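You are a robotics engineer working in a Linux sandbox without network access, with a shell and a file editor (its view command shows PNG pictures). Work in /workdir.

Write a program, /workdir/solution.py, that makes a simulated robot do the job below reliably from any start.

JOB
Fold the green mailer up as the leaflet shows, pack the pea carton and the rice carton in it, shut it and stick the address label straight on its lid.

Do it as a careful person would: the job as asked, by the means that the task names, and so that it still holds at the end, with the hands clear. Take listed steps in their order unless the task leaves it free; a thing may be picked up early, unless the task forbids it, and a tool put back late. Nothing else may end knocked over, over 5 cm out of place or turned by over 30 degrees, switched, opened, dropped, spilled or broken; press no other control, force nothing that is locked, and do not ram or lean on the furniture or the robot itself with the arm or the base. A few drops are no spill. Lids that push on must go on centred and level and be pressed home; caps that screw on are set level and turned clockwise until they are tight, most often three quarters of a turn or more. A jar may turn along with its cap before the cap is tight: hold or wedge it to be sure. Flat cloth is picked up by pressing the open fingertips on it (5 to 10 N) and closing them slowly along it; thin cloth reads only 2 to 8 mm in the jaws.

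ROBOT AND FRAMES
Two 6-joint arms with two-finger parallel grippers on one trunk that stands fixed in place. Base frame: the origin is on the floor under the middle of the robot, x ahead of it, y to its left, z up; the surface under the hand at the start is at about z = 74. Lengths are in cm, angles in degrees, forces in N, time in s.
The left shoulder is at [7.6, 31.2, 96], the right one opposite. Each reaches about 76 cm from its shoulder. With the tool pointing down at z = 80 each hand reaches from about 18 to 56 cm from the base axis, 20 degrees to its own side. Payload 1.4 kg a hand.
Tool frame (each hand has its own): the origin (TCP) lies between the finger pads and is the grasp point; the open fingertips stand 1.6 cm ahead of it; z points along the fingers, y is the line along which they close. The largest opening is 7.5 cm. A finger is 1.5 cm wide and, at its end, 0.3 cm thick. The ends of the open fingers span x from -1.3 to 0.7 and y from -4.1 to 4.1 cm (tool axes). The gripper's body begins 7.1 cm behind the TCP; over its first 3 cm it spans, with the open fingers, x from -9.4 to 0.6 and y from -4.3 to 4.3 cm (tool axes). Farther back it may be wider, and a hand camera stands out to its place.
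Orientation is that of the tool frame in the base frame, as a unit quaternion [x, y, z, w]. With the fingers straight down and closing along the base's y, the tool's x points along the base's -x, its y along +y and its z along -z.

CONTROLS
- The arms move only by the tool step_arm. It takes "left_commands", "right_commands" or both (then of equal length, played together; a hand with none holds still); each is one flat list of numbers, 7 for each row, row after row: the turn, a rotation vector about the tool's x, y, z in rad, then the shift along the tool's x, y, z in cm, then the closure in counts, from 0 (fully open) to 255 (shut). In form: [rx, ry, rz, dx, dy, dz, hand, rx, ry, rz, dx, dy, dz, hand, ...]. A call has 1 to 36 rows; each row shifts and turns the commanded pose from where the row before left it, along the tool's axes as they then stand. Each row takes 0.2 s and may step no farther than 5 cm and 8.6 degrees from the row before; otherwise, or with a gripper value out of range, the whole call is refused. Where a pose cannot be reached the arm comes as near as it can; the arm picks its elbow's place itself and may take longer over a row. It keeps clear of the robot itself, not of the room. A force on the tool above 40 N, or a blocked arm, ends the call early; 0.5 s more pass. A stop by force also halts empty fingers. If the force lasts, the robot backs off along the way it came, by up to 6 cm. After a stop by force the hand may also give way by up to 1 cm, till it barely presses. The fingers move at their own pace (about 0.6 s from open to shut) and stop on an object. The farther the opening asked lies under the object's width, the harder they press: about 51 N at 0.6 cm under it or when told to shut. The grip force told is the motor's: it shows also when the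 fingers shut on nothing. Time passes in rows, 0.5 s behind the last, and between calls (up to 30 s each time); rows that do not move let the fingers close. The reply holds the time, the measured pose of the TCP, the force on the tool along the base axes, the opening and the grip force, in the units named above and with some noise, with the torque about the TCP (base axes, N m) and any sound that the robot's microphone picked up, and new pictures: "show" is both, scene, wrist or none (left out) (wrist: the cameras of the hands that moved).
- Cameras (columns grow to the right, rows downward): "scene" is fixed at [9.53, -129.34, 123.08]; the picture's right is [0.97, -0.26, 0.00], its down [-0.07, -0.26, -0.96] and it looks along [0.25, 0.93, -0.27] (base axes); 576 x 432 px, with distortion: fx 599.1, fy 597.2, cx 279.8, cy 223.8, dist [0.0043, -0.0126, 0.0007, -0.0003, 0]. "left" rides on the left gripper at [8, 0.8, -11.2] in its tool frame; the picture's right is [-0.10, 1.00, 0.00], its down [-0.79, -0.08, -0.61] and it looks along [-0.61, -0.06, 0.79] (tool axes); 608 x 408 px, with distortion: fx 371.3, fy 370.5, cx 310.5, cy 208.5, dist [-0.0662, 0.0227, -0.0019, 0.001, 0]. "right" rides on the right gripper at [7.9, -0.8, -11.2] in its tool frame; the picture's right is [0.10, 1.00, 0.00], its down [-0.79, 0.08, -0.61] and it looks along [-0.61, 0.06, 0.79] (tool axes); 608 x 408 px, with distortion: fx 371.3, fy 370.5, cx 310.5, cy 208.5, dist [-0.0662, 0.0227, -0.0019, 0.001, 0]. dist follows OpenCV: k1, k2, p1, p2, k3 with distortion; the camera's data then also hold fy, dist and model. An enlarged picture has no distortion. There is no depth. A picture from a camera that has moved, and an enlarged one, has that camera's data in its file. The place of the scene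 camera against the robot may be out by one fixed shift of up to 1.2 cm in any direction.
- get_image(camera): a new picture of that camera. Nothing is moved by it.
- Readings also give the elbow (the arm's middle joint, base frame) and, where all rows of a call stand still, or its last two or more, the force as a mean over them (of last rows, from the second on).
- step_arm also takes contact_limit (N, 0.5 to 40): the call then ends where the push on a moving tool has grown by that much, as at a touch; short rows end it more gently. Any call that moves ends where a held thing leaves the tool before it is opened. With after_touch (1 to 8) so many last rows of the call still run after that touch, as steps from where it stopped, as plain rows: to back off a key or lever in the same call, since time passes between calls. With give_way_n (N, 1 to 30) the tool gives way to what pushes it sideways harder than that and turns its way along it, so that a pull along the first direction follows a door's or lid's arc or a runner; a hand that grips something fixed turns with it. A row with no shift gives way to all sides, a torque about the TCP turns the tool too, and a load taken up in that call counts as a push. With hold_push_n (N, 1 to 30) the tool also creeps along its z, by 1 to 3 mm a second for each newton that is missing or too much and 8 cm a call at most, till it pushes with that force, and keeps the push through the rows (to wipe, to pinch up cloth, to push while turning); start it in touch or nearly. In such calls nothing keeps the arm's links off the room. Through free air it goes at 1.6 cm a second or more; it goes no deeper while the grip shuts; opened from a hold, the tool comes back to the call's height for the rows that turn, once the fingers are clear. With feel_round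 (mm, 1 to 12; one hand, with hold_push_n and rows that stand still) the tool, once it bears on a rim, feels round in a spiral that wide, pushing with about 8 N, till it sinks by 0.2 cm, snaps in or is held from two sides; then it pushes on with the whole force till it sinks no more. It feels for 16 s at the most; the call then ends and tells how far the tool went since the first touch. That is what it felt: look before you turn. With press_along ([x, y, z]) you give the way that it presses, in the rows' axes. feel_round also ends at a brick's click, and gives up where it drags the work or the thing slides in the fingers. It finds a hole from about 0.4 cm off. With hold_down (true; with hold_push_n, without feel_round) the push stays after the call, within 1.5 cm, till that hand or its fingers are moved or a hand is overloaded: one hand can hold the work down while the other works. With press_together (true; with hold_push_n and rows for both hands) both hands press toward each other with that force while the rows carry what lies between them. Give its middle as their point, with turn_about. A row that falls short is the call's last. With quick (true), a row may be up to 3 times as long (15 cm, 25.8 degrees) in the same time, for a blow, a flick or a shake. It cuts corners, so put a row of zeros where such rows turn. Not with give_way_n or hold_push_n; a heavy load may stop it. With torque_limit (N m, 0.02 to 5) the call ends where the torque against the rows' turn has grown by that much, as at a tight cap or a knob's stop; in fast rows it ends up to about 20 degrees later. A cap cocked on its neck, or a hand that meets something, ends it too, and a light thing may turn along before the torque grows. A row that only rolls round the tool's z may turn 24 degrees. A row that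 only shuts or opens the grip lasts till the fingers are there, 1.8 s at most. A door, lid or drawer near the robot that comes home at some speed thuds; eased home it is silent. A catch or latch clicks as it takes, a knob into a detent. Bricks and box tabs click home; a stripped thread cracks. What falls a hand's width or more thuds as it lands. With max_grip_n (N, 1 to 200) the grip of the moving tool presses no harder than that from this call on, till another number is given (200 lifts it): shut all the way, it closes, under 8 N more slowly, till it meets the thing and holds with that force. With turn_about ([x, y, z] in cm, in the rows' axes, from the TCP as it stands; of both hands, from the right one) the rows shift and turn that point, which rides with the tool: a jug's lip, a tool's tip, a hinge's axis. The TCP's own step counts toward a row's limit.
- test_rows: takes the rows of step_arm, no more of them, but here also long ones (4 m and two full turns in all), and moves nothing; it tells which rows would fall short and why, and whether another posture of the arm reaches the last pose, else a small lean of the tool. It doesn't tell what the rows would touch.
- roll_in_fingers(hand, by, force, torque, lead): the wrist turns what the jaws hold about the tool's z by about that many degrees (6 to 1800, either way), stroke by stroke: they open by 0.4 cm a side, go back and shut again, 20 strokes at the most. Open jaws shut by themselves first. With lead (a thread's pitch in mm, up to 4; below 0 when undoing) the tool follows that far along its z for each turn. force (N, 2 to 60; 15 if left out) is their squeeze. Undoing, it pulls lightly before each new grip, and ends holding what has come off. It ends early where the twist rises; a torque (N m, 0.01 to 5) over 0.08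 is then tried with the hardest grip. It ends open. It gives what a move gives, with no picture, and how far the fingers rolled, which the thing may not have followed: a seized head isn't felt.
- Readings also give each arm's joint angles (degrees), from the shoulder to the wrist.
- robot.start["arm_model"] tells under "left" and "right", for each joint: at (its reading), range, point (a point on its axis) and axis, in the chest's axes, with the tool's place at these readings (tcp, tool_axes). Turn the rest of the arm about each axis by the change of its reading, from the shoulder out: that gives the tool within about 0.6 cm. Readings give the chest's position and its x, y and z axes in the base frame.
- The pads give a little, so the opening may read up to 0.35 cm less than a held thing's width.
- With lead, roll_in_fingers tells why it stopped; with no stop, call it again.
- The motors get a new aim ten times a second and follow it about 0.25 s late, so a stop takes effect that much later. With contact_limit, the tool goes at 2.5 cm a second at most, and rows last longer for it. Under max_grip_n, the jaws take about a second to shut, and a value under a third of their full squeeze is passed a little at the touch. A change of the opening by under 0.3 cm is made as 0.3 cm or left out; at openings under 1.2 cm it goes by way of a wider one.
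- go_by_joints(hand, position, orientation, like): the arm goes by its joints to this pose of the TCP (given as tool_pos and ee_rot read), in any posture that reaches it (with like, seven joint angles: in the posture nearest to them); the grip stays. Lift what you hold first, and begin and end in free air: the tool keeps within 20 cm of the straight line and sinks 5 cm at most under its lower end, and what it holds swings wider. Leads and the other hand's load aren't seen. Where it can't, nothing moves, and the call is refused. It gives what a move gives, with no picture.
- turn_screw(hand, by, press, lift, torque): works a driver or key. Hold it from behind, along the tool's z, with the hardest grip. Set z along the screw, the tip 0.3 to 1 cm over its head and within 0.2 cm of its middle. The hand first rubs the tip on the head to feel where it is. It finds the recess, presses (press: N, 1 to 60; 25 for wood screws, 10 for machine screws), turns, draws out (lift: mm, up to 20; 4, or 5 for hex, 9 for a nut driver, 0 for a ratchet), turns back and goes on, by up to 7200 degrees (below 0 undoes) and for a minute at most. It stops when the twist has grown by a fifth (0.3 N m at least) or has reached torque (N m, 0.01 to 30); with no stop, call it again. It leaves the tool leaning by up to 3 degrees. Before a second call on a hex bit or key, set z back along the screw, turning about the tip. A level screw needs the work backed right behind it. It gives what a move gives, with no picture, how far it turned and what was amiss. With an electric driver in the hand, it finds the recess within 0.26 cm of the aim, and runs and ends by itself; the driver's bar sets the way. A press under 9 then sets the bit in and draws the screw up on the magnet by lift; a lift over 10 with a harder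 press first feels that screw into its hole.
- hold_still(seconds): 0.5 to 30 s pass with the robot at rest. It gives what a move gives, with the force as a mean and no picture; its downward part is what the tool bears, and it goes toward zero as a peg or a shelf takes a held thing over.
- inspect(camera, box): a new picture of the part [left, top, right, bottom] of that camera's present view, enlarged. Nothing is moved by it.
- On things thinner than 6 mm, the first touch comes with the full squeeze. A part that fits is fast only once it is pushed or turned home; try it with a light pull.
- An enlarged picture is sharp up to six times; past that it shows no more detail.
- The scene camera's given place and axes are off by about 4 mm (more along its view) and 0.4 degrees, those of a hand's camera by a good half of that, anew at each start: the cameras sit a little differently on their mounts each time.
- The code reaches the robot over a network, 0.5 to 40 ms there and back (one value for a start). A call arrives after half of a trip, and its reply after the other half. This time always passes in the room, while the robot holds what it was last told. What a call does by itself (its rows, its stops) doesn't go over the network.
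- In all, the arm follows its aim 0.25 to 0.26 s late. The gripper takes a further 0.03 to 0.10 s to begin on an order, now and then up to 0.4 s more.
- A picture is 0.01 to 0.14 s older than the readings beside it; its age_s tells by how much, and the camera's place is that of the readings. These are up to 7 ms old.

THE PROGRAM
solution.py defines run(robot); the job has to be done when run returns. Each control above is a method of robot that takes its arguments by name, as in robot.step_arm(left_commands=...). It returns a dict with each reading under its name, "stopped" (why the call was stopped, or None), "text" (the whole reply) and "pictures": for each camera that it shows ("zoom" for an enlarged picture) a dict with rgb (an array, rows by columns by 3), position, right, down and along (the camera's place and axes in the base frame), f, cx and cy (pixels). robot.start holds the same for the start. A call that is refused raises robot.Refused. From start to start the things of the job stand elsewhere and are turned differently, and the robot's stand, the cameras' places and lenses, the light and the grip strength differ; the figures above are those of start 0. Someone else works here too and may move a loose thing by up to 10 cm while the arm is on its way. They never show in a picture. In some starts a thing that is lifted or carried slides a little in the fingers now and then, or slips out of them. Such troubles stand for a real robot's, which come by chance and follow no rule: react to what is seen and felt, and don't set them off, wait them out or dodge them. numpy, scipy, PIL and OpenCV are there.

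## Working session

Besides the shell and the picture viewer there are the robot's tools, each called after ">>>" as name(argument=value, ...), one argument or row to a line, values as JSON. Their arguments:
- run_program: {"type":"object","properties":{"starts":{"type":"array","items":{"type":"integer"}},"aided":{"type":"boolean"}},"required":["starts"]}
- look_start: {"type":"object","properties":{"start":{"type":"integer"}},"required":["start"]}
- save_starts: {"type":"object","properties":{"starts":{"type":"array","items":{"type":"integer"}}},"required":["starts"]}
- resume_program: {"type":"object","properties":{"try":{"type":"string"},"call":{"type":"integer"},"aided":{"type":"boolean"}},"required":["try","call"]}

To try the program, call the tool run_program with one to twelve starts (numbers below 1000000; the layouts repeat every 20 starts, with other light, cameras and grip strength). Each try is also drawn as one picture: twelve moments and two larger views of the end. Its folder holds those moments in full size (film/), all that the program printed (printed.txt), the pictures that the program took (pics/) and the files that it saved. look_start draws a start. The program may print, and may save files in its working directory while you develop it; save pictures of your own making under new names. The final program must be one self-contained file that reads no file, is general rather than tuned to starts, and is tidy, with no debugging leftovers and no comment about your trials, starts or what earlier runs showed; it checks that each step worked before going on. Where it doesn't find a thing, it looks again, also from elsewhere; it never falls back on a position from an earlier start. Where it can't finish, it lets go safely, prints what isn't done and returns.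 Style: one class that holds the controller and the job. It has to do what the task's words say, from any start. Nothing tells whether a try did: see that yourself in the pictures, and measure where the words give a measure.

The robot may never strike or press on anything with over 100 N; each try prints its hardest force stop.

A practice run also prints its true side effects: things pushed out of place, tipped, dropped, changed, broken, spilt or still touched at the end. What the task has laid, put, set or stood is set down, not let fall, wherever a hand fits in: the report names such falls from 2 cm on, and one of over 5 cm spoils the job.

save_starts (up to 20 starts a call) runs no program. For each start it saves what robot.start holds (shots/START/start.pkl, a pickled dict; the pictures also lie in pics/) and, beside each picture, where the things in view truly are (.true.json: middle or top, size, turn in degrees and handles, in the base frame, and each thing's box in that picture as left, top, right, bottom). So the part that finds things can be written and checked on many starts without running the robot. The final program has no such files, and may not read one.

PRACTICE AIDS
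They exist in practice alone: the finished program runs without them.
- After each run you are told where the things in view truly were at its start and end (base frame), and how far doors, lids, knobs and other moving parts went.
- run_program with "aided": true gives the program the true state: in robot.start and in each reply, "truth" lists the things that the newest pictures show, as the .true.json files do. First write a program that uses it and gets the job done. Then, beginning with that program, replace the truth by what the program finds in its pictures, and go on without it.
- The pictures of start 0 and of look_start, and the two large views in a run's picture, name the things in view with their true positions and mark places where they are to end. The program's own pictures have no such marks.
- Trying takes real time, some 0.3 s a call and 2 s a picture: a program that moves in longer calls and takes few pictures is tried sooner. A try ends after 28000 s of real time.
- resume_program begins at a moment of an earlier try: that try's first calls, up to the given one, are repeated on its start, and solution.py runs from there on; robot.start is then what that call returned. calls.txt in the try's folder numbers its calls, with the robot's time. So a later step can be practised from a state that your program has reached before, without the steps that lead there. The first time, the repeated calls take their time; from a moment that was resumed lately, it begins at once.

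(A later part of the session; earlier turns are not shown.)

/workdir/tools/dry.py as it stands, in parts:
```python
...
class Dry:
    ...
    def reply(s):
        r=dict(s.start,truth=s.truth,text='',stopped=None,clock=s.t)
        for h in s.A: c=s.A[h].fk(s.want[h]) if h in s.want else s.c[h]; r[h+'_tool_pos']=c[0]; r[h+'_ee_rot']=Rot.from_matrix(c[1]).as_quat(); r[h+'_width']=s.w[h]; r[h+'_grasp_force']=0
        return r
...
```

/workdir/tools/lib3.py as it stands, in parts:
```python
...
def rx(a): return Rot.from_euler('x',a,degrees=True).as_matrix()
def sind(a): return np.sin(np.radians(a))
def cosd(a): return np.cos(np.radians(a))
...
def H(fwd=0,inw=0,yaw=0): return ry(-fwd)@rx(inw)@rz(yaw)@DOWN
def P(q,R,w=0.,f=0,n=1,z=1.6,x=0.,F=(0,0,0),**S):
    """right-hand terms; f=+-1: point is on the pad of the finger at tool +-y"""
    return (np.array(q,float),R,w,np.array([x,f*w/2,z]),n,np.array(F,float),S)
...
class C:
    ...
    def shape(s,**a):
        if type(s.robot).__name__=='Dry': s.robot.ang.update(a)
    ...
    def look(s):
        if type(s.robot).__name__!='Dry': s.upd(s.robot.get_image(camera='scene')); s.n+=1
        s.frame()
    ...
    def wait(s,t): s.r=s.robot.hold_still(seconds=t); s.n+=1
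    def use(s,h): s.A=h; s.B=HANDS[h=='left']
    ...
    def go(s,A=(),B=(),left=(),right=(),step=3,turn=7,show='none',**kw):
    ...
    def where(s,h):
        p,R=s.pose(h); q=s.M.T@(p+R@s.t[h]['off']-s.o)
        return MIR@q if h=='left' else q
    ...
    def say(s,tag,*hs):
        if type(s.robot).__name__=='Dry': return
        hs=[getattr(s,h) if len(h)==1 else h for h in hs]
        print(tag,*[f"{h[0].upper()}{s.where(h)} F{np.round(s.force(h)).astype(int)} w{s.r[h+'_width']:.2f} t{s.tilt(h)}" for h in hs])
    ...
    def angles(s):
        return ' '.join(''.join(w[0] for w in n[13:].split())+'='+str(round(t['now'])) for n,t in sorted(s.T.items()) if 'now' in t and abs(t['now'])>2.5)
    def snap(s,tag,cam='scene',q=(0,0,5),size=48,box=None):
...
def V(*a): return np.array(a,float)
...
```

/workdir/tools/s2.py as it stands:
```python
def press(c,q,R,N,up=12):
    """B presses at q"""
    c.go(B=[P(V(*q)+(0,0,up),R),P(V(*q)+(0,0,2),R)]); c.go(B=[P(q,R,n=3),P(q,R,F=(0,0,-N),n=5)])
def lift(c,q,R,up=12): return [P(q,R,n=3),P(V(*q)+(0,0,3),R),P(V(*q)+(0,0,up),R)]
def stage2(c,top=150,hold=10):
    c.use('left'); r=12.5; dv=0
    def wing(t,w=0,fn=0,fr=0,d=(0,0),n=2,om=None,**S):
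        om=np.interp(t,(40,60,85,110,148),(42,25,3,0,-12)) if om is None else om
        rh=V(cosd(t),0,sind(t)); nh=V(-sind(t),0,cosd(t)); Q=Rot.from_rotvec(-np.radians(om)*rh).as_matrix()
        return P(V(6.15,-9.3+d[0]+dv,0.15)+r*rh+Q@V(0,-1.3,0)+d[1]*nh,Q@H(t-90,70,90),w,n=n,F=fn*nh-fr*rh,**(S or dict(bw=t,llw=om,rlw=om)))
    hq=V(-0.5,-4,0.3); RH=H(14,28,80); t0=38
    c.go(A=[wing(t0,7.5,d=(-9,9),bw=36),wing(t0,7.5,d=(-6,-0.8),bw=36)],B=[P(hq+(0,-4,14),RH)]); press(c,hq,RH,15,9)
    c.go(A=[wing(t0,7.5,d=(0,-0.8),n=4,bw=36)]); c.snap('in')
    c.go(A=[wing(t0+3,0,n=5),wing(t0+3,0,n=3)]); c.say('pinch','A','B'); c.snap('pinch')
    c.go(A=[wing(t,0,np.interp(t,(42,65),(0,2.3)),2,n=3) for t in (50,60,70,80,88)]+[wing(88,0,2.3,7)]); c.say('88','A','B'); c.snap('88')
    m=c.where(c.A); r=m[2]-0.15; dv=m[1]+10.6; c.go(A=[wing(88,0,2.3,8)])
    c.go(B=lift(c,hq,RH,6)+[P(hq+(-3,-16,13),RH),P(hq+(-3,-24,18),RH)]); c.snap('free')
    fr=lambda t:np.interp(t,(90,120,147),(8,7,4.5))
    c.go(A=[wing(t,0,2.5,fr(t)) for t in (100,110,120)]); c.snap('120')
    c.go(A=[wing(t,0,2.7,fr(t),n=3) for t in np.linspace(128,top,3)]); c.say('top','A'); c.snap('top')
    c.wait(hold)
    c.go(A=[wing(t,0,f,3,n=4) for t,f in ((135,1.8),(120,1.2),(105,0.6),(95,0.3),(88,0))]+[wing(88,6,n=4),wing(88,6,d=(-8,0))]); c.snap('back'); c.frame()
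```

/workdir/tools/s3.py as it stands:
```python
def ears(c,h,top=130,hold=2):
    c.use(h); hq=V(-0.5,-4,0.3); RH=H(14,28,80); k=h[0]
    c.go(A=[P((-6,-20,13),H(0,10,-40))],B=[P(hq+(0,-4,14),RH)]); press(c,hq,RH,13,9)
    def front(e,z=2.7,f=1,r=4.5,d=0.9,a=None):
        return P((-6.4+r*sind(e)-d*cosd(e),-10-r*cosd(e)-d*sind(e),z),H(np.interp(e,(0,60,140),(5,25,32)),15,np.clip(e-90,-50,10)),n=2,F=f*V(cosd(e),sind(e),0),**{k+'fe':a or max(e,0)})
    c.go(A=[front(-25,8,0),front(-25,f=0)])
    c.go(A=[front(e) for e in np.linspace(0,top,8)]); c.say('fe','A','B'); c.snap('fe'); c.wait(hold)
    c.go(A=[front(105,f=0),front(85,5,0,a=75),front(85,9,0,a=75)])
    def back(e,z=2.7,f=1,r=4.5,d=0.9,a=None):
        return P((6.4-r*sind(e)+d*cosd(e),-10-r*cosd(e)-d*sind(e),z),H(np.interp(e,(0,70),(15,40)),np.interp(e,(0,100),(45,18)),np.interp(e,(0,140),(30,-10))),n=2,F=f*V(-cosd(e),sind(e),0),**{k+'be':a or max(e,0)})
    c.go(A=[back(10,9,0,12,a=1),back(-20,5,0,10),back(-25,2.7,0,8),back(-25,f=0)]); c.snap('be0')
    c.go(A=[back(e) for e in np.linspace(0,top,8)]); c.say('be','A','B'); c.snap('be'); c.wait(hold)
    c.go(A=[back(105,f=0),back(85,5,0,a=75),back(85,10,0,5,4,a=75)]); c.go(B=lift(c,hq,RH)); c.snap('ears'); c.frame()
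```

```bash
cd /workdir
tail -2 runs/041_start0/calls.txt | cut -c1-150
cat > tools/s4.py <<'EOF'
def side(c,h,hold=1):
    c.use(h); hq=V(-0.5,-3.5,0.3); RH=H(14,26,80); k=h[0]; u=-0.3
    arc=lambda a,r=11.2:V(u,-10.3-r*cosd(a),r*sind(a))
    frc=lambda a,N,T:N*V(0,cosd(a),-sind(a))+T*V(0,sind(a),cosd(a))
    S=lambda a,t=0:{k+'ow':a,k+'wt':t/2,k+'iw':t/2,**({k+'fe':90,k+'be':90} if a>70 else {})}
    c.go(A=[P((u,-23,13),H(8,2),5,-1)],B=[P(hq+(0,-4,14),RH)]); press(c,hq,RH,16,9)
    for t,fw,N in ((2,8,6),(0,4,7),(4,12,6),(-2,8,8)):
        R=lambda a:H(fw+(30-fw)*min(a/40,1),t-0.5*a); e=arc(0)
        c.go(A=[P((u,-22.9,1.5),R(0),5,-1),P((u,-22.6,0),R(0),5,-1,n=3,F=(0,0,-3)),P(e,R(0),5,-1,n=4,F=(0,N+2,-3)),P(e,R(0),5,-1,n=2,F=(0,N,-1))])
        a=c.where(c.A); c.say('edge','A','B'); ok=a[1]<-20.2; b=a
        if ok: c.go(A=[P(arc(j),R(j),5,-1,n=4,F=frc(j,N,1.8),**S(j)) for j in (6,13,20)]); b=c.where(c.A); ok=b[1]-a[1]<2
        c.snap('20')
        if ok: c.go(A=[P(arc(j),R(j),5,-1,n=3,F=frc(j,N,1.8),**S(j)) for j in (28,36,44)]); b=c.where(c.A); ok=b[1]-a[1]<5.5
        print('lift',t,fw,N,b-a,ok)
        if ok: break
        c.go(A=[P(b+V(0,0,1),R(0),5,-1),P((u,-23,3),R(0),5,-1)]); c.look()
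    else: return False
    c.snap('up')
    c.go(A=[P(arc(30),R(30),5,-1,n=2,F=frc(30,3,0),**S(28)),P(arc(22,13),H(20,0),5,-1,n=2,**S(20)),P(arc(22,13.5),H(20,20),3,-1,n=2)]); c.snap('rest')
    def prong(a,r=8.3,f=2.5,t=0): return P(arc(a,r)+0.4*V(0,-sind(a),-cosd(a)),H(np.interp(a,(10,60),(20,32)),np.interp(a,(10,60,112),(45,45,30))),0,1,n=2,F=frc(a,0,f),**S(min(max(a,20),90),t))
    c.go(A=[prong(6,12.5,0),prong(10,9.5,0),prong(20,f=1)]); c.snap('in')
    c.go(A=[prong(a) for a in (35,50,65,80)]+[prong(92,f=4)]); c.say('90','A'); c.snap('90')
    def roll(t,w,i,f=5,r=3.4,n=3):
        return P(V(u,-10+r*sind(t)+0.4*cosd(t),5.5+r*cosd(t)-0.4*sind(t)*(t>0)*-1),H(32,i),w,1,n=n,F=f*V(0,cosd(t),-sind(t)),**S(90,t))
    c.go(A=[roll(25,0,35),roll(50,0,25),roll(75,3,10),roll(95,6,0)]); c.say('95','A'); c.snap('95')
    c.go(A=[roll(115,5,0,4),roll(135,3.6,0,3)]); c.say('135','A'); c.snap('135')
    fin=lambda w,z=1.8,n=4,f=0:P((u,-9.9,z),H(32,0),w,0,n=n,F=(0,f,0),**S(90,180))
    c.go(A=[fin(2.6,2.3),fin(1.6),fin(0,f=2),fin(0,f=2)]); c.say('shut','A'); c.snap('shut')
    c.go(A=[fin(3),fin(3,9)]); c.snap('open'); c.go(B=lift(c,hq,RH)); c.look(); return True
EOF
(cat tools/s0.py tools/s1.py tools/s2.py tools/s3.py tools/s4.py; cat <<'EOF'
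def run(robot):
    c=C(robot); c.shape(fw=82,bw=82,fe=72,be=72); side(c,'right'); print(c.most)
EOF
) | tools/mk.sh; python3 tools/dry.py 39,0,0 43,-12,0
```

```text
90 178.3 s step_arm
91 178.3 s inspect
== 39,0,0
-- 20 lift 2 8 6 [0.  3.1 7.8] True
-- up -- rest -- in -- 90 -- 95 -- 135   call 12/16: R:rwt 0.3 finger r14
-- shut -- open [ 9.4 16.6]
t 34
== 43,-12,0
-- 20 lift 2 8 6 [0.  3.1 7.8] True
-- up -- rest -- in -- 90 -- 95 -- 135   call 12/16: R:rwt 0.3 finger r16
-- shut -- open [11.7 18.6]
t 34
```

```bash
cd /workdir; python3 - <<'EOF'
s=open('tools/s4.py').read()
s=s.replace("V(u,-10+r*sind(t)+0.4*cosd(t),5.5+r*cosd(t)-0.4*sind(t)*(t>0)*-1)","V(u,-10.1+r*sind(t)-0.3*cosd(t),5.5+r*cosd(t)+0.3*sind(t))")
open('tools/s4.py','w').write(s)
EOF
(cat tools/s0.py tools/s1.py tools/s2.py tools/s3.py tools/s4.py; cat <<'EOF'
def run(robot):
    c=C(robot); c.shape(fw=82,bw=82,fe=72,be=72); side(c,'right'); print(c.most)
EOF
) | tools/mk.sh; python3 tools/dry.py 39,0,0
```

```text
== 39,0,0
-- 20 lift 2 8 6 [0.  3.1 7.8] True
-- up -- rest -- in -- 90 -- 95 -- 135   call 12/16: R:rwt 0.3 finger r16
-- shut -- open [ 9.4 16.6]
t 34
```

>>> resume_program(
  try="041_start0",
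  call=91,
  aided=true,
)

```text
start 0: the program ran to its end; ended at 221 s after 28 calls; force stops 0; side effects: parcel is still touched; picture: runs/042_start0/film.png
truly, at the start (base frame, cm): green mailer middle [42.0, -0.3, 74.1], turned -75.0 degrees; pea carton middle [38.1, 30.7, 76.3], turned -78.0 degrees; green mailer inside top [42.4, -0.2, 74.3], turned -75.0 degrees; rice carton middle [49.0, 32.3, 76.3], turned -85.0 degrees; address label middle [36.8, -44.4, 82.4], turned -67.0 degrees; green mailer right front ear middle [36.9, -14.8, 74.1], turned to -0.0 degrees (shut 90.0, open 0.0); green mailer front wall middle [33.5, -2.6, 74.1], turned to 0.0 degrees (shut 90.0, open 0.0); green mailer right outer wall middle [45.4, -12.8, 74.1], turned to 0.0 degrees (shut 90.0, open 0.0); green mailer right wall top middle [46.2, -15.7, 74.1], turned to 0.0 degrees (shut 90.0, open 0.0); green mailer right inner wall middle [46.9, -18.5, 74.1], turned to 0.0 degrees (shut 90.0, open 0.0); green mailer left front ear middle [30.3, 9.7, 74.1], turned to -0.0 degrees (shut 90.0, open 0.0); green mailer right back ear middle [53.7, -10.3, 74.1], turned to 0.0 degrees (shut 90.0, open 0.0); green mailer back wall middle [50.5, 2.0, 74.1], turned to -0.0 degrees (shut 90.0, open 0.0); green mailer left outer wall middle [38.6, 12.3, 74.1], turned to 0.0 degrees (shut 90.0, open 0.0); parcel goods board middle [43.6, 31.5, 75.9], turned -81.0 degrees; green mailer left wall top middle [37.8, 15.2, 74.1], turned to 0.0 degrees (shut 90.0, open 0.0)
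truly, at the end (base frame, cm): green mailer middle [39.9, -3.5, 74.1], turned -90.0 degrees; pea carton middle [38.1, 30.7, 76.3], turned -78.0 degrees; green mailer inside top [40.3, -3.5, 74.3], turned -90.0 degrees; rice carton middle [49.0, 32.3, 76.3], turned -85.0 degrees; address label middle [36.8, -44.4, 82.4], turned -67.0 degrees; green mailer right inner wall middle [40.0, -21.7, 76.2], turned to -0.6 degrees (shut 90.0, open 0.0); green mailer right wall top middle [40.0, -19.4, 74.4], turned to 40.0 degrees (shut 90.0, open 0.0); green mailer left front ear middle [35.8, 7.2, 77.0], turned to 73.6 degrees (shut 90.0, open 0.0); green mailer front wall middle [33.3, -3.6, 76.7], turned to 81.1 degrees (shut 90.0, open 0.0); green mailer left back ear middle [43.8, 7.5, 77.0], turned to 68.4 degrees (shut 90.0, open 0.0); green mailer right outer wall middle [40.0, -16.5, 74.1], turned to 0.0 degrees (shut 90.0, open 0.0); green mailer left outer wall middle [39.8, 9.5, 74.2], turned to 0.4 degrees (shut 90.0, open 0.0); green mailer back wall middle [46.4, -3.5, 76.8], turned to 81.3 degrees (shut 90.0, open 0.0); green mailer right front ear middle [36.0, -14.0, 77.1], turned to 80.3 degrees (shut 90.0, open 0.0); green mailer right back ear middle [44.0, -14.5, 77.0], turned to 67.9 degrees (shut 90.0, open 0.0); green mailer lid middle [47.6, -3.4, 85.3], turned to 0.7 degrees (shut 90.0, open 0.0)
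truly, parts that move: green mailer right front ear turns from 90 (shut) to 0 (open) degrees: -0 at the start, -1.1 to 144.2 on the way, 80.3 at the end; green mailer front wall turns from 90 (shut) to 0 (open) degrees: 0 at the start, 0 to 85.6 on the way, 81.1 at the end; green mailer right outer wall turns from 90 (shut) to 0 (open) degrees: 0 at the start, 0 to 11.3 on the way, 0 at the end; green mailer right wall top turns from 90 (shut) to 0 (open) degrees: 0 at the start, -0.2 to 83.3 on the way, 40 at the end; green mailer right inner wall turns from 90 (shut) to 0 (open) degrees: 0 at the start, -2.1 to 13.4 on the way, -0.6 at the end; green mailer left front ear turns from 90 (shut) to 0 (open) degrees: -0 at the start, -1.1 to 132.9 on the way, 73.6 at the end; green mailer right back ear turns from 90 (shut) to 0 (open) degrees: 0 at the start, -1.2 to 122.9 on the way, 67.9 at the end; green mailer back wall turns from 90 (shut) to 0 (open) degrees: -0 at the start, -0 to 139.7 on the way, 81.3 at the end
edge R[ -0.6 -21.5  -0.1] F[-3 -6  0] w5.03 t[7 2] L[-0.8 -3.9  0. ] F[-1 -2 20] w0.00 t[13 25]
[9] 20 bw=81 fw=81 lbe=68 lfe=74 llw=4 rbe=68 rfe=80 riw=13 row=9 rwt=14 | 39.8 -3.5 0.0 
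lift 2 8 6 [0.8 6.4 7.1] False
edge R[ -0.3 -21.4   0.2] F[ 0 -8  0] w5.05 t[4 1] L[-0.8 -3.9  0. ] F[-2 -2 21] w0.00 t[13 24]
[15] 20 bw=81 fw=81 lbe=68 lfe=74 llw=4 rbe=68 rfe=80 riw=13 rwt=44 | 39.8 -3.5 0.0 
lift 0 4 7 [0.2 2.  3.7] False
edge R[ -0.7 -21.3  -0.2] F[ 1 -6  0] w5.03 t[11  5] L[-0.8 -4.   0. ] F[ 0 -2 19] w0.00 t[14 24]
[20] 20 bw=81 fw=81 lbe=68 lfe=74 llw=4 rbe=68 rfe=80 riw=11 row=6 rwt=44 | 39.8 -3.5 0.0 
lift 4 12 6 [0.4 2.2 4. ] False
edge R[ -0.3 -21.4   0.3] F[-2 -8  1] w5.07 t[ 8 -1] L[-0.8 -3.9  0. ] F[-2 -1 20] w0.00 t[14 24]
[25] 20 bw=81 fw=81 lbe=68 lfe=74 llw=4 rbe=68 rfe=80 riw=11 rwt=41 | 39.9 -3.5 0.0 
lift -2 8 8 [0.3 6.4 6.3] False
[10.  17.1]
```

```bash
cd /workdir; python3 - <<'EOF'
s=open('tools/s4.py').read()
s=s.replace("def side(c,h,hold=1):","def side(c,h,skip=False):")
s=s.replace("ok=b[1]-a[1]<2\n        c.snap('20')","ok=b[1]-a[1]<3; print(b-a)")
s=s.replace("for j in (28,36,44)]); b=c.where(c.A); ok=b[1]-a[1]<5.5","for j in (28,36,42)]); b=c.where(c.A)")
s=s.replace("        R=lambda a:H(fw+(30-fw)*min(a/40,1),t-0.5*a); e=arc(0)\n","        R=lambda a:H(fw+(30-fw)*min(a/40,1),t-0.5*a); e=arc(0)\n        if skip: break\n")
s=s.replace("    c.go(A=[P(arc(30),R(30),5,-1,n=2,F=frc(30,3,0),**S(28)),","    if not skip: c.go(A=[P(arc(30),R(30),5,-1,n=2,F=frc(30,3,0),**S(28)),")
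open('tools/s4.py','w').write(s)
EOF
(cat tools/s0.py tools/s1.py tools/s2.py tools/s3.py tools/s4.py; cat <<'EOF'
def run(robot):
    c=C(robot); c.shape(fw=82,bw=82,fe=72,be=72); side(c,'right',True); side(c,'left'); print(c.most)
EOF
) | tools/mk.sh; python3 tools/dry.py 39,0,0
```

```text
== 39,0,0
-- up -- in -- 90 -- 95 -- 135   call 8/16: R:rwt 0.3 finger r16
-- shut -- open [0.  0.7 3.8]
lift 2 8 6 [0.  2.9 7.5] True
-- up -- rest -- in -- 90 -- 95 -- 135   call 22/16: L:lwt 0.3 finger r14
-- shut -- open [ 9.4 16.6]
t 59
```

>>> resume_program(
  try="042_start0",
  call=119,
  aided=true,
)

```text
start 0: the program ran to its end; ended at 282 s after 44 calls; force stops 0; side effects: none; picture: runs/043_start0/film.png
truly, at the start (base frame, cm): green mailer middle [42.0, -0.3, 74.1], turned -75.0 degrees; pea carton middle [38.1, 30.7, 76.3], turned -78.0 degrees; green mailer inside top [42.4, -0.2, 74.3], turned -75.0 degrees; rice carton middle [49.0, 32.3, 76.3], turned -85.0 degrees; address label middle [36.8, -44.4, 82.4], turned -67.0 degrees; green mailer right front ear middle [36.9, -14.8, 74.1], turned to -0.0 degrees (shut 90.0, open 0.0); green mailer front wall middle [33.5, -2.6, 74.1], turned to 0.0 degrees (shut 90.0, open 0.0); green mailer right outer wall middle [45.4, -12.8, 74.1], turned to 0.0 degrees (shut 90.0, open 0.0); green mailer right wall top middle [46.2, -15.7, 74.1], turned to 0.0 degrees (shut 90.0, open 0.0); green mailer right inner wall middle [46.9, -18.5, 74.1], turned to 0.0 degrees (shut 90.0, open 0.0); green mailer left front ear middle [30.3, 9.7, 74.1], turned to -0.0 degrees (shut 90.0, open 0.0); green mailer right back ear middle [53.7, -10.3, 74.1], turned to 0.0 degrees (shut 90.0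, open 0.0); green mailer back wall middle [50.5, 2.0, 74.1], turned to -0.0 degrees (shut 90.0, open 0.0); green mailer left outer wall middle [38.6, 12.3, 74.1], turned to 0.0 degrees (shut 90.0, open 0.0); parcel goods board middle [43.6, 31.5, 75.9], turned -81.0 degrees; green mailer left wall top middle [37.8, 15.2, 74.1], turned to 0.0 degrees (shut 90.0, open 0.0)
truly, at the end (base frame, cm): green mailer middle [39.9, -3.5, 74.1], turned -90.0 degrees; pea carton middle [38.1, 30.7, 76.3], turned -78.0 degrees; green mailer inside top [40.3, -3.5, 74.3], turned -90.0 degrees; rice carton middle [49.0, 32.3, 76.3], turned -85.0 degrees; address label middle [36.8, -44.4, 82.4], turned -67.0 degrees; green mailer left front ear middle [35.9, 7.3, 77.1], turned to 73.6 degrees (shut 90.0, open 0.0); green mailer left lid wing middle [47.6, 7.7, 85.5], turned to 3.6 degrees (shut 90.0, open 0.0); green mailer left back ear middle [43.9, 7.5, 77.0], turned to 68.3 degrees (shut 90.0, open 0.0); green mailer lid middle [47.8, -3.4, 85.3], turned to 0.7 degrees (shut 90.0, open 0.0); green mailer left outer wall middle [39.9, 9.5, 74.2], turned to 0.7 degrees (shut 90.0, open 0.0); green mailer tuck flap middle [49.0, -3.4, 93.5], turned to -0.0 degrees (shut 90.0, open 0.0); green mailer left wall top middle [39.8, 12.5, 74.2], turned to -0.2 degrees (shut 90.0, open 0.0); green mailer right lid wing middle [47.8, -14.6, 85.5], turned to 0.3 degrees (shut 90.0, open 0.0); green mailer front wall middle [33.3, -3.5, 76.7], turned to 80.3 degrees (shut 90.0, open 0.0); green mailer right front ear middle [36.0, -13.9, 77.1], turned to 80.3 degrees (shut 90.0, open 0.0); green mailer left inner wall middle [39.8, 15.4, 74.2], turned to -0.1 degrees (shut 90.0, open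 0.0)
truly, parts that move: green mailer right front ear turns from 90 (shut) to 0 (open) degrees: -0 at the start, -0 to 92.5 on the way, 80.3 at the end; green mailer front wall turns from 90 (shut) to 0 (open) degrees: 0 at the start, 0 to 81.8 on the way, 80.3 at the end; green mailer right outer wall turns from 90 (shut) to 0 (open) degrees: 0 at the start, 0 to 11.3 on the way, 0.1 at the end; green mailer right wall top turns from 90 (shut) to 0 (open) degrees: 0 at the start, -0.2 to 83.3 on the way, 39.9 at the end; green mailer right inner wall turns from 90 (shut) to 0 (open) degrees: 0 at the start, -2.1 to 13.4 on the way, 0.2 at the end; green mailer left front ear turns from 90 (shut) to 0 (open) degrees: -0 at the start, -0 to 91.3 on the way, 73.6 at the end; green mailer right back ear turns from 90 (shut) to 0 (open) degrees: 0 at the start, 0 to 68 on the way, 67.9 at the end; green mailer back wall turns from 90 (shut) to 0 (open) degrees: -0 at the start, -0 to 81.3 on the way, 81 at the end
[7] up bw=81 fw=81 lbe=68 lfe=74 llw=4 rbe=68 rfe=80 rwt=40 | 39.9 -3.5 0.0 
[9] in bw=81 fw=81 lbe=68 lfe=74 llw=4 rbe=68 rfe=80 riw=3 row=3 rwt=50 | 39.9 -3.5 0.0 
90 R[-0.9 -9.   8.7] F[ 5 -1 -2] w0.00 t[32 40]
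[11] 90 bw=81 fw=81 lbe=68 lfe=74 llw=4 rbe=68 rfe=80 rwt=50 | 39.9 -3.5 0.0 
95 R[-2.3 -8.   3.7] F[-3 -2  1] w5.97 t[28 -3]
[13] 95 bw=81 fw=81 lbe=68 lfe=74 llw=4 rbe=68 rfe=80 rwt=40 | 39.9 -3.5 0.0 
135 R[-1.4 -9.2  2.2] F[-2 -1  1] w3.55 t[29 -4]
[15] 135 bw=81 fw=81 lbe=68 lfe=74 llw=4 rbe=68 rfe=80 rwt=40 | 39.9 -3.5 0.0 
shut R[ -0.2 -10.3   1.7] F[-1 -6  2] w0.20 t[32 -1]
[17] shut bw=81 fw=82 lbe=68 lfe=74 llw=4 rbe=68 rfe=92 rwt=40 | 39.9 -3.5 0.0 
[19] open bw=81 fw=81 lbe=68 lfe=74 llw=4 rbe=68 rfe=80 rwt=40 | 39.9 -3.5 0.0 
edge L[ -0.4 -21.    0.1] F[-2 -6  1] w5.08 t[7 3] R[-1.1 -4.1 -0.5] F[-2 -2 17] w0.00 t[13 24]
[0.  0.9 3.7]
lift 2 8 6 [0.5 6.2 6.6] True
[28] up bw=81 fw=81 lbe=68 lfe=74 llw=4 rbe=68 rfe=80 rwt=40 | 39.9 -3.5 0.0 
[30] rest bw=81 fw=81 lbe=68 lfe=74 llw=4 rbe=68 rfe=80 rwt=40 | 39.9 -3.5 0.0 
[32] in bw=81 fw=81 lbe=68 lfe=74 llw=4 rbe=68 rfe=80 rwt=40 | 39.9 -3.5 0.0 
90 L[-0.4 -8.7  9.6] F[-2 -1 -1] w0.00 t[33 40]
[34] 90 bw=81 fw=81 lbe=68 lfe=74 llw=4 rbe=68 rfe=80 rwt=40 | 39.9 -3.5 0.0 
95 L[-2.1 -8.5  3.5] F[-2 -4  0] w6.04 t[28 -3]
[36] 95 bw=81 fw=81 lbe=68 lfe=58 llw=4 rbe=68 rfe=80 rwt=40 | 39.9 -3.5 0.0 
135 L[-1.2 -9.2  2.2] F[-2 -4  3] w3.54 t[30 -4]
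[38] 135 bw=81 fw=81 lbe=68 lfe=63 llw=4 rbe=68 rfe=80 rwt=40 | 39.9 -3.5 0.0 
shut L[-0.4 -9.6  1.7] F[-1 -4  1] w0.20 t[32  0]
[40] shut bw=81 fw=81 lbe=68 lfe=91 llw=4 rbe=68 rfe=80 rwt=40 | 39.9 -3.5 0.0 
[42] open bw=81 fw=80 lbe=68 lfe=74 llw=4 rbe=68 rfe=80 rwt=40 | 39.9 -3.5 0.0 
[10.  17.2]
```

View /workdir/runs/043_start0/sheet.png

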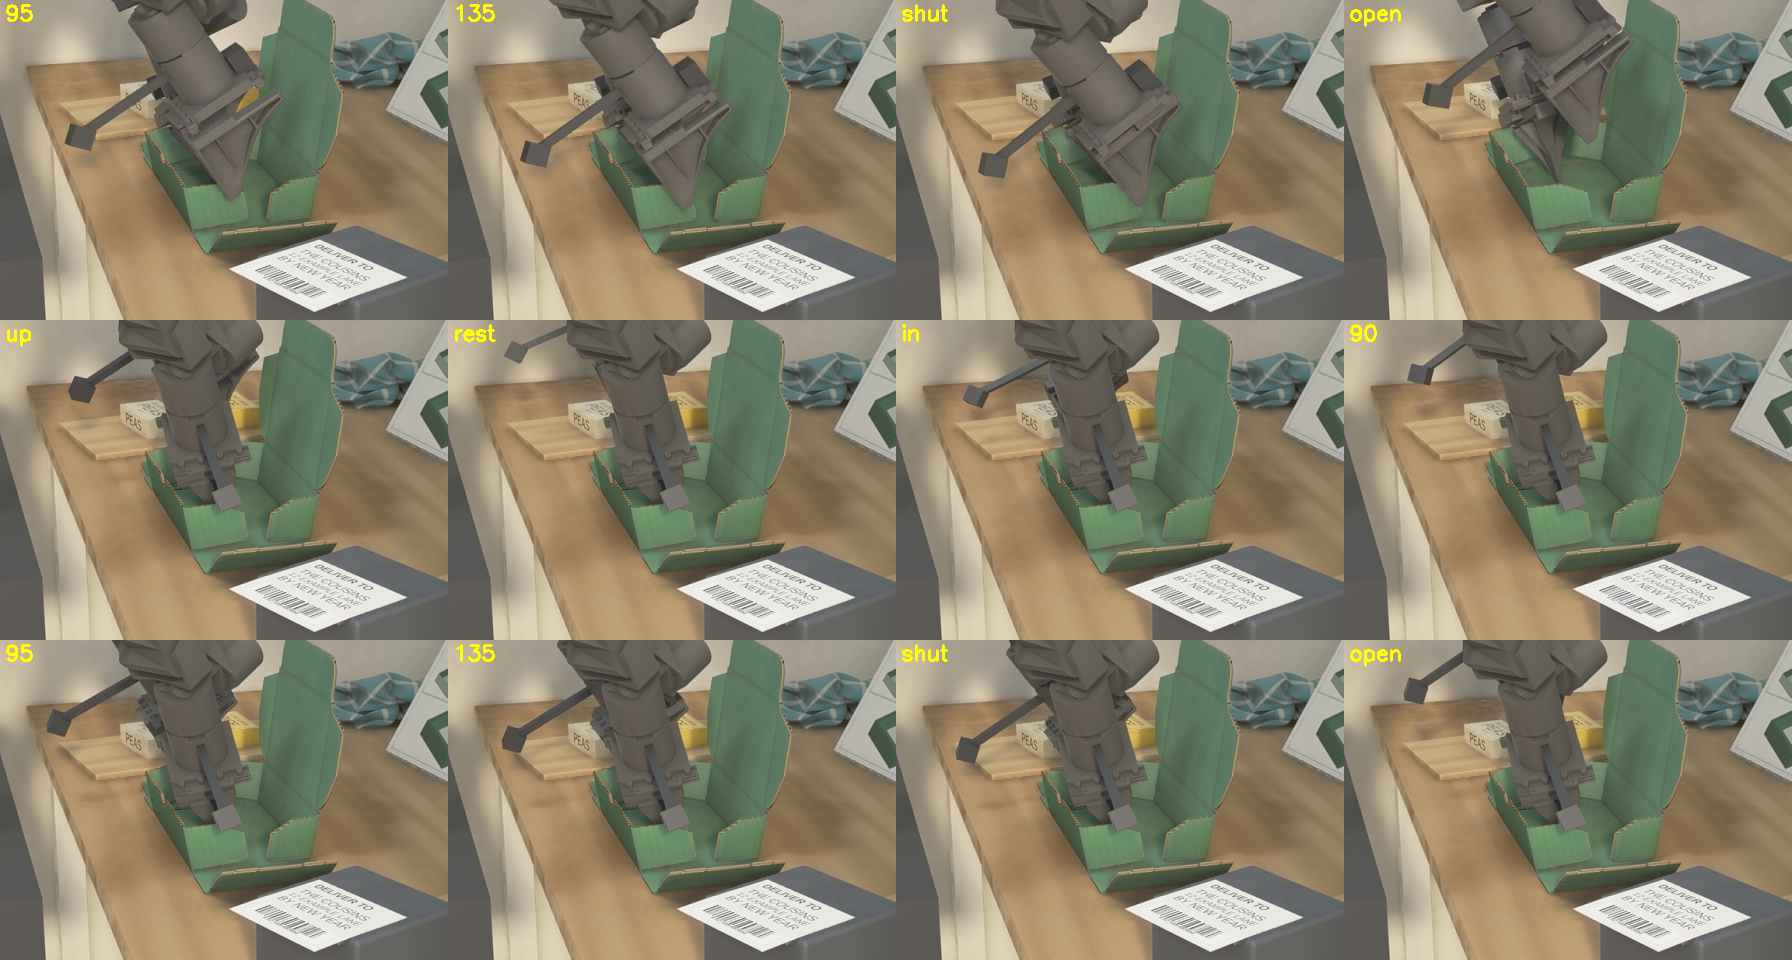

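```bash
cd /workdir
cat > tools/s4.py <<'EOF'
def side(c,h,skip=False):
    c.use(h); hq=V(-0.5,-3.5,0.3); RH=H(14,26,80); k=h[0]; u=-0.3
    dirn=lambda a:V(0,-cosd(a),sind(a)); nrm=lambda a:V(0,sind(a),cosd(a))
    at=lambda a,t,r:V(u,-10.3,0.15)+5.5*dirn(a)+r*dirn(a+t)
    G=lambda f,i:rx(i)@H(f)
    S=lambda a,t=0:{k+'ow':a,k+'wt':t*0.7,k+'iw':t*0.3,**({k+'fe':90,k+'be':90} if a>70 else {})}
    c.go(A=[P((u,-23,13),H(8,2),5,-1)],B=[P(hq+(0,-4,14),RH)]); press(c,hq,RH,16,9)
    for i,fw,N in ((4,10,7),(1,6,8),(8,14,7),(-2,10,9)):
        R=lambda t:G(fw+(22-fw)*min(t/80,1),i-0.22*t); e=V(u,-21.5,0)
        up=lambda t,n:P(at(5*min(t/20,1),t,5.7)-V(0,0,0.15),R(t),5,-1,n=n,F=-N*dirn(t)+3*nrm(t),**S(0,t))
        c.go(A=[P((u,-22.9,1.5),R(0),5,-1),P((u,-22.6,0),R(0),5,-1,n=3,F=(0,0,-3)),P(e,R(0),5,-1,n=4,F=(0,N+1,-3)),P(e,R(0),5,-1,n=2,F=(0,N,-1))])
        c.say('edge','A','B')
        c.go(A=[up(t,3) for t in (8,18,30)]); c.say('30','A'); c.look(); print(c.angles())
        c.go(A=[up(t,2) for t in (45,60,75,88)]); c.say('88','A'); c.snap('up')
        pin=lambda a,t,w=0,r=2.9,f=0,n=2,d=0,F=(0,0,0):P(at(a,t,r)+d*nrm(a+t),G(28,90-a-t),w,f,n=n,F=F,**S(a,t))
        c.go(A=[P(at(0,70,5.9),R(70),5,-1,n=2,F=-2*dirn(70)),P(at(0,45,7.2),G(22,5),5,-1,n=2,**S(0,45)),P(at(0,20,6.5),G(25,25),5,-1,**S(0,45)),P(at(0,20,3.4),G(28,30),5,-1,n=3,**S(0,55))]); c.snap('under')
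        c.go(A=[pin(0,58,0,f=-1,n=5),pin(0,60,n=3)]); c.say('pinch','A')
        if c.r[h+'_width']>0.1: break
        c.go(A=[pin(0,60,5,8)]); c.look()
    else: return False
    c.go(A=[pin(a,t,F=2*nrm(a)) for a,t in ((12,58),(25,52),(45,42),(65,30),(86,15))]); c.say('raised','A'); c.snap('raised')
    c.go(A=[pin(70,15),pin(58,20,4,n=4),pin(58,20,4,8)]); c.snap('rest')
    def prong(a,r=8.2,f=2.5,t=25): return P(V(u,-10.3,0)+r*dirn(a)-0.4*nrm(a),H(32,np.interp(a,(45,100),(45,35))),0,1,n=2,F=f*nrm(a),**S(min(max(a-10,50),90),t))
    c.go(A=[prong(50,14,0),prong(45,9,0)]+[prong(a) for a in (60,75,88)]+[prong(100,f=4)]); c.say('90','A'); c.snap('90')
    def roll(t,w,i,f=4.5,r=3.4,n=3):
        return P(V(u,-10.1,5.5)+r*dirn(90+t)-0.3*nrm(90+t),H(32,i),w,1,n=n,F=f*nrm(90+t),**S(90,t))
    c.go(A=[roll(50,0,25),roll(75,3,10),roll(95,6,0)]); c.say('95','A'); c.snap('95')
    c.go(A=[roll(115,5,0,4),roll(135,3.6,0,3)]); c.say('135','A'); c.snap('135')
    fin=lambda w,z=1.8,n=4,f=0:P((u,-9.9,z),H(32,0),w,0,n=n,F=(0,f,0),**S(90,180))
    c.go(A=[fin(2.6,2.3),fin(1.6),fin(0,f=2),fin(0,f=2)]); c.say('shut','A'); c.snap('shut')
    c.go(A=[fin(3),fin(3,9)]); c.go(B=lift(c,hq,RH)); c.snap('open'); c.look(); return True
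EOF
(cat tools/s0.py tools/s1.py tools/s2.py tools/s3.py tools/s4.py; cat <<'EOF'
def run(robot):
    c=C(robot); c.shape(fw=82,bw=82,fe=72,be=72); side(c,'right'); print(c.most)
EOF
) | tools/mk.sh; sed -i "s/r\[h+'_width'\]=s.w\[h\]/r[h+'_width']=max(s.w[h],0.26)/" tools/dry.py; python3 tools/dry.py 39,0,0 43,-12,0
```

```text
== 39,0,0

-- up -- under -- raised -- rest -- 90 -- 95 -- 135   call 14/16: R:rwt 0.3 finger r16
-- shut -- open [ 9.4 16.6]
t 39
== 43,-12,0

-- up -- under -- raised -- rest -- 90 -- 95 -- 135   call 14/16: R:rwt 0.3 finger r16
-- shut -- open [11.7 18.6]
t 39
```

>>> resume_program(
  try="041_start0",
  call=91,
  aided=true,
)

```text
start 0: the program ran to its end; ended at 219 s after 30 calls; force stops 0; side effects: none; picture: runs/044_start0/film.png
truly, at the start (base frame, cm): green mailer middle [42.0, -0.3, 74.1], turned -75.0 degrees; pea carton middle [38.1, 30.7, 76.3], turned -78.0 degrees; green mailer inside top [42.4, -0.2, 74.3], turned -75.0 degrees; rice carton middle [49.0, 32.3, 76.3], turned -85.0 degrees; address label middle [36.8, -44.4, 82.4], turned -67.0 degrees; green mailer right front ear middle [36.9, -14.8, 74.1], turned to -0.0 degrees (shut 90.0, open 0.0); green mailer front wall middle [33.5, -2.6, 74.1], turned to 0.0 degrees (shut 90.0, open 0.0); green mailer right outer wall middle [45.4, -12.8, 74.1], turned to 0.0 degrees (shut 90.0, open 0.0); green mailer right wall top middle [46.2, -15.7, 74.1], turned to 0.0 degrees (shut 90.0, open 0.0); green mailer right inner wall middle [46.9, -18.5, 74.1], turned to 0.0 degrees (shut 90.0, open 0.0); green mailer left front ear middle [30.3, 9.7, 74.1], turned to -0.0 degrees (shut 90.0, open 0.0); green mailer right back ear middle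 [53.7, -10.3, 74.1], turned to 0.0 degrees (shut 90.0, open 0.0); green mailer back wall middle [50.5, 2.0, 74.1], turned to -0.0 degrees (shut 90.0, open 0.0); green mailer left outer wall middle [38.6, 12.3, 74.1], turned to 0.0 degrees (shut 90.0, open 0.0); parcel goods board middle [43.6, 31.5, 75.9], turned -81.0 degrees; green mailer left wall top middle [37.8, 15.2, 74.1], turned to 0.0 degrees (shut 90.0, open 0.0)
truly, at the end (base frame, cm): green mailer middle [39.9, -3.6, 74.1], turned -89.0 degrees; pea carton middle [38.1, 30.7, 76.3], turned -78.0 degrees; green mailer inside top [40.3, -3.6, 74.3], turned -89.0 degrees; rice carton middle [49.0, 32.3, 76.3], turned -85.0 degrees; address label middle [36.8, -44.4, 82.4], turned -67.0 degrees; green mailer right inner wall middle [40.2, -18.2, 80.8], turned to 3.0 degrees (shut 90.0, open 0.0); green mailer right front ear middle [36.1, -14.1, 77.1], turned to 80.4 degrees (shut 90.0, open 0.0); green mailer right wall top middle [40.2, -18.1, 77.9], turned to 45.2 degrees (shut 90.0, open 0.0); green mailer right outer wall middle [40.2, -16.0, 75.8], turned to 39.2 degrees (shut 90.0, open 0.0); green mailer right back ear middle [44.7, -14.5, 77.3], turned to 67.9 degrees (shut 90.0, open 0.0); green mailer right lid wing middle [49.9, -14.6, 85.1], turned to 0.3 degrees (shut 90.0, open 0.0); green mailer lid middle [49.7, -3.4, 84.9], turned to 0.7 degrees (shut 90.0, open 0.0); green mailer left front ear middle [35.7, 7.1, 77.1], turned to 73.6 degrees (shut 90.0, open 0.0); green mailer front wall middle [33.3, -3.7, 76.7], turned to 79.5 degrees (shut 90.0, open 0.0); green mailer left lid wing middle [49.4, 7.7, 85.1], turned to 3.7 degrees (shut 90.0, open 0.0); green mailer left back ear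 middle [44.3, 7.5, 77.4], turned to 68.4 degrees (shut 90.0, open 0.0)
truly, parts that move: green mailer right front ear turns from 90 (shut) to 0 (open) degrees: -0 at the start, -0 to 91 on the way, 80.4 at the end; green mailer front wall turns from 90 (shut) to 0 (open) degrees: 0 at the start, 0 to 81.1 on the way, 79.5 at the end; green mailer right outer wall turns from 90 (shut) to 0 (open) degrees: 0 at the start, 0 to 90.2 on the way, 39.2 at the end; green mailer right wall top turns from 90 (shut) to 0 (open) degrees: 0 at the start, -0.2 to 107 on the way, 45.2 at the end; green mailer right inner wall turns from 90 (shut) to 0 (open) degrees: 0 at the start, -3.9 to 16 on the way, 3 at the end; green mailer left front ear turns from 90 (shut) to 0 (open) degrees: -0 at the start, -0 to 73.6 on the way, 73.6 at the end; green mailer right back ear turns from 90 (shut) to 0 (open) degrees: 0 at the start, 0 to 91.2 on the way, 67.9 at the end; green mailer back wall turns from 90 (shut) to 0 (open) degrees: -0 at the start, -0 to 81.3 on the way, 71.3 at the end
edge R[ -0.9 -21.4  -0.1] F[ 0 -7  1] w5.05 t[9 4] L[-0.8 -3.9  0. ] F[-1 -2 21] w0.00 t[14 25]
30 R[ -0.8 -20.1   3.7] F[ 3 -6  1] w5.05 t[14 -2]
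bw=81 fw=81 lbe=68 lfe=74 llw=4 rbe=68 rfe=80 riw=16 rwt=28
88 R[ -0.6 -13.7   5.1] F[-2 -3  2] w5.00 t[ 21 -10]
[11] up bw=81 fw=81 lbe=68 lfe=74 llw=4 rbe=68 rfe=80 riw=14 rwt=107 | 39.8 -3.5 0.0 
[13] under bw=81 fw=81 lbe=68 lfe=74 llw=4 rbe=68 rfe=80 riw=4 rwt=53 | 39.8 -3.5 0.0 
pinch R[ -0.5 -17.3   2.3] F[ 3 -1 -2] w0.20 t[31 26]
raised R[ -0.2 -10.5   8.3] F[-4 -6 -2] w0.20 t[ 29 -11]
[16] raised bw=72 fw=80 lbe=68 lfe=74 llw=4 rbe=91 rfe=90 riw=-4 row=90 rwt=15 | 39.9 -3.6 1.0 
[18] rest bw=72 fw=80 lbe=68 lfe=74 llw=4 rbe=91 rfe=80 row=43 rwt=41 | 39.9 -3.6 1.0 
90 R[-1.  -7.9  8.6] F[ 1  0 -2] w0.00 t[31 38]
[20] 90 bw=71 fw=80 lbe=68 lfe=74 llw=4 rbe=68 rfe=81 riw=3 row=43 rwt=48 | 39.9 -3.6 1.0 
95 R[-2.1 -7.8  3.9] F[-4 -5  2] w5.97 t[28 -2]
[22] 95 bw=71 fw=80 lbe=68 lfe=74 llw=4 rbe=68 rfe=80 riw=3 row=39 rwt=45 | 39.9 -3.6 1.0 
135 R[-1.5 -9.2  2.2] F[-1 -1  2] w3.57 t[29 -4]
[24] 135 bw=71 fw=80 lbe=68 lfe=74 llw=4 rbe=68 rfe=80 riw=3 row=39 rwt=45 | 39.9 -3.6 1.0 
shut R[ -0.5 -10.6   1.6] F[-1 -5  0] w0.20 t[32 -1]
[26] shut bw=71 fw=80 lbe=68 lfe=74 llw=4 rbe=68 rfe=91 riw=3 row=39 rwt=45 | 39.9 -3.6 1.0 
[29] open bw=71 fw=80 lbe=68 lfe=74 llw=4 rbe=68 rfe=80 riw=3 row=39 rwt=45 | 39.9 -3.6 1.0 
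[10.  17.1]
```

```bash
cd /workdir
python3 - <<'EOF'
s=open('tools/s4.py').read()
a=s.index("    def prong(a"); b=s.index("    c.go(A=[fin(3),fin(3,9)])")
s=s[:a]+'''    def two(a,i,w,r=4.2,f=3,n=2,t=90,out=0,dn=0):
        return P(V(u,-10.3-out,0)+r*dirn(a)-0.3*nrm(a),G(30,i),w,-1,n=n,F=f*nrm(a)-(0,0,dn),**S(max(a,45),t))
    c.go(A=[two(80,35,4.3,11,0,t=45,out=7),two(45,50,4.3,f=0,t=45,out=5.5),two(40,50,4.3,f=1,out=1.5,t=70)]); c.snap('in')
    c.go(A=[two(48,50,4.3),two(60,46,4.3),two(75,36,4.3,f=4),two(90,22,4.3,f=4)]); c.say('90','A'); c.snap('90')
    c.go(A=[two(90,10,4.3,4,4,t=100,dn=2),two(90,0,4,3.6,3,t=115,dn=3)]); c.say('115','A'); c.snap('115')
    c.go(A=[two(90,0,3.3,2.9,2,3,t=140,dn=3),two(90,0,2.3,2.2,2,3,t=160,dn=2)]); c.say('160','A'); c.snap('160')
    fin=lambda w,z=1.8,n=4,f=0:P((u,-9.9,z),H(30,0),w,0,n=n,F=(0,f,0),**S(90,180))
    c.go(A=[fin(1.6,f=2),fin(0,f=2),fin(0,f=2)]); c.say('shut','A'); c.snap('shut')
'''+s[b:]
s=s.replace("c.say('raised','A'); c.snap('raised')","c.say('raised','A'); c.snap('raised'); c.wait(3)").replace("; c.look(); print(c.angles())","").replace(" c.snap('under')","").replace("c.say('30','A')","").replace("c.say('edge','A','B')","")
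s=s.replace("for t in (45,60,75,88)","for t in (45,60,75,82)")
open('tools/s4.py','w').write(s)
s=open('tools/s3.py').read()
s=s.replace("top=130,hold=2","top=147,hold=3").replace("z=2.7,f=1","z=1.8,f=1.2").replace("back(-25,2.7,0,8)","back(-25,1.8,0,8)")
s=s.replace("H(np.interp(e,(0,60,140),(5,25,32)),15,np.clip(e-90,-50,10))","H(np.interp(e,(0,60,140),(8,20,2)),np.interp(e,(40,120),(15,35)),np.interp(e,(30,140),(-50,50)))").replace("c.snap('be0')","").replace("c.say('fe','A','B')","c.say('fe','A')").replace("c.say('be','A','B')","c.say('be','A')")
open('tools/s3.py','w').write(s)
s=open('tools/s2.py').read()
s=s.replace("(8,7,4.5)","(8,7,6)").replace("top=150,hold=10","top=153,hold=15").replace("c.snap('in')","").replace("c.snap('pinch')","").replace("c.snap('free')","").replace("c.snap('120')","").replace("; c.snap('88')","")
open('tools/s2.py','w').write(s)
EOF
(cat tools/s0.py tools/s1.py tools/s2.py tools/s3.py tools/s4.py; cat <<'EOF'
def run(robot):
    c=C(robot); c.shape(fw=84,bw=36); stage2(c); c.shape(bw=85,lw=0,llw=0,rlw=0); ears(c,'left'); ears(c,'right'); side(c,'right'); print(c.most)
EOF
) | tools/mk.sh; python3 tools/dry.py 39,0,0 43,-12,0
```

```text
== 39,0,0
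-- top -- back   call 16/20: L:llw -0.1 body r16
-- fe   call 17/10: L:llw 0.1 body r4
  call 19/16: L:llw 0.2 body r4
-- be -- ears   call 26/20: R:rlw -0.1 body r16
-- fe   call 27/10: R:rlw 0.1 body r4
  call 29/16: R:rlw 0.2 body r4
-- be -- ears   call 36/9: R:rlw 0.1 finger r9
  call 37/8: R:rlw 0.5 finger r2
-- up -- raised -- rest -- in -- 90 -- 115 -- 160   call 46/12: R:rwt 0.4 finger r10
-- shut -- open [ 9.4 16.6]
t 151
== 43,-12,0
   short left 0.1cm 4deg
   short left 0.1cm 3deg
  call 6/17: left speed -20.9 j3 r0
-- top -- back   call 16/20: L:llw -0.1 body r16
-- fe   call 17/10: L:llw 0.1 body r4
  call 19/16: L:llw 0.2 body r4
-- be -- ears   call 26/20: R:rlw -0.1 body r16
-- fe   call 27/10: R:rlw 0.1 body r4
  call 29/16: R:rlw 0.2 body r4
-- be -- ears   call 36/9: R:rlw 0.1 finger r9
  call 37/8: R:rlw 0.5 finger r2
-- up -- raised -- rest -- in -- 90 -- 115 -- 160   call 46/12: R:rwt 0.4 finger r12
-- shut -- open [11.7 18.6]
t 151
```

```bash
cd /workdir; sed -i 's/(8,20,2)/(8,22,10)/; s/(15,35)/(15,40)/; s/(-50,50)/(-50,62)/' tools/s3.py; sed -i 's/G(fw+(22-fw)\*min(t\/80,1),i-0.22\*t)/G(fw+(28-fw)*min(t\/70,1),i-0.14*t)/' tools/s4.py
(cat tools/s0.py tools/s1.py tools/s2.py tools/s3.py tools/s4.py; cat <<'EOF'
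def run(robot):
    c=C(robot); c.shape(fw=84,bw=36); stage2(c); c.shape(bw=85,lw=0,llw=0,rlw=0); ears(c,'left'); ears(c,'right'); side(c,'right'); print(c.most)
EOF
) | tools/mk.sh; python3 tools/dry.py 39,0,0
```

```text
== 39,0,0
-- top -- back -- fe   call 19/16: L:llw 0.2 body r4
-- be -- ears -- fe   call 29/16: R:rlw 0.2 body r4
-- be -- ears -- up -- raised -- rest -- in -- 90 -- 115 -- 160   call 46/12: R:rwt 0.4 finger r12
-- shut -- open [ 9.4 16.6]
t 152
```

```bash
cd /workdir; sed -i 's/c.go(A=\[back(10,9,0,12,a=1)/c.go(A=[P((-4,-19,10),H(12,35,30)),back(10,9,0,12,a=1)/' tools/s3.py
(cat tools/s0.py tools/s1.py tools/s2.py tools/s3.py tools/s4.py; cat <<'EOF'
def run(robot):
    c=C(robot); c.shape(fw=84,bw=36); stage2(c); c.shape(bw=85,lw=0,llw=0,rlw=0); ears(c,'left'); ears(c,'right'); c.snaps=c.snaps[-3:]; side(c,'right'); print(c.most)
EOF
) | tools/mk.sh; python3 tools/dry.py 39,0,0
```

```text
== 39,0,0
-- top -- back -- fe   call 19/16: L:llw 0.2 body r4
-- be -- ears -- fe   call 29/16: R:rlw 0.2 body r4
-- be -- ears -- up -- raised -- rest -- in -- 90 -- 115 -- 160   call 46/12: R:rwt 0.4 finger r12
-- shut -- open [ 9.4 16.6]
t 153
```

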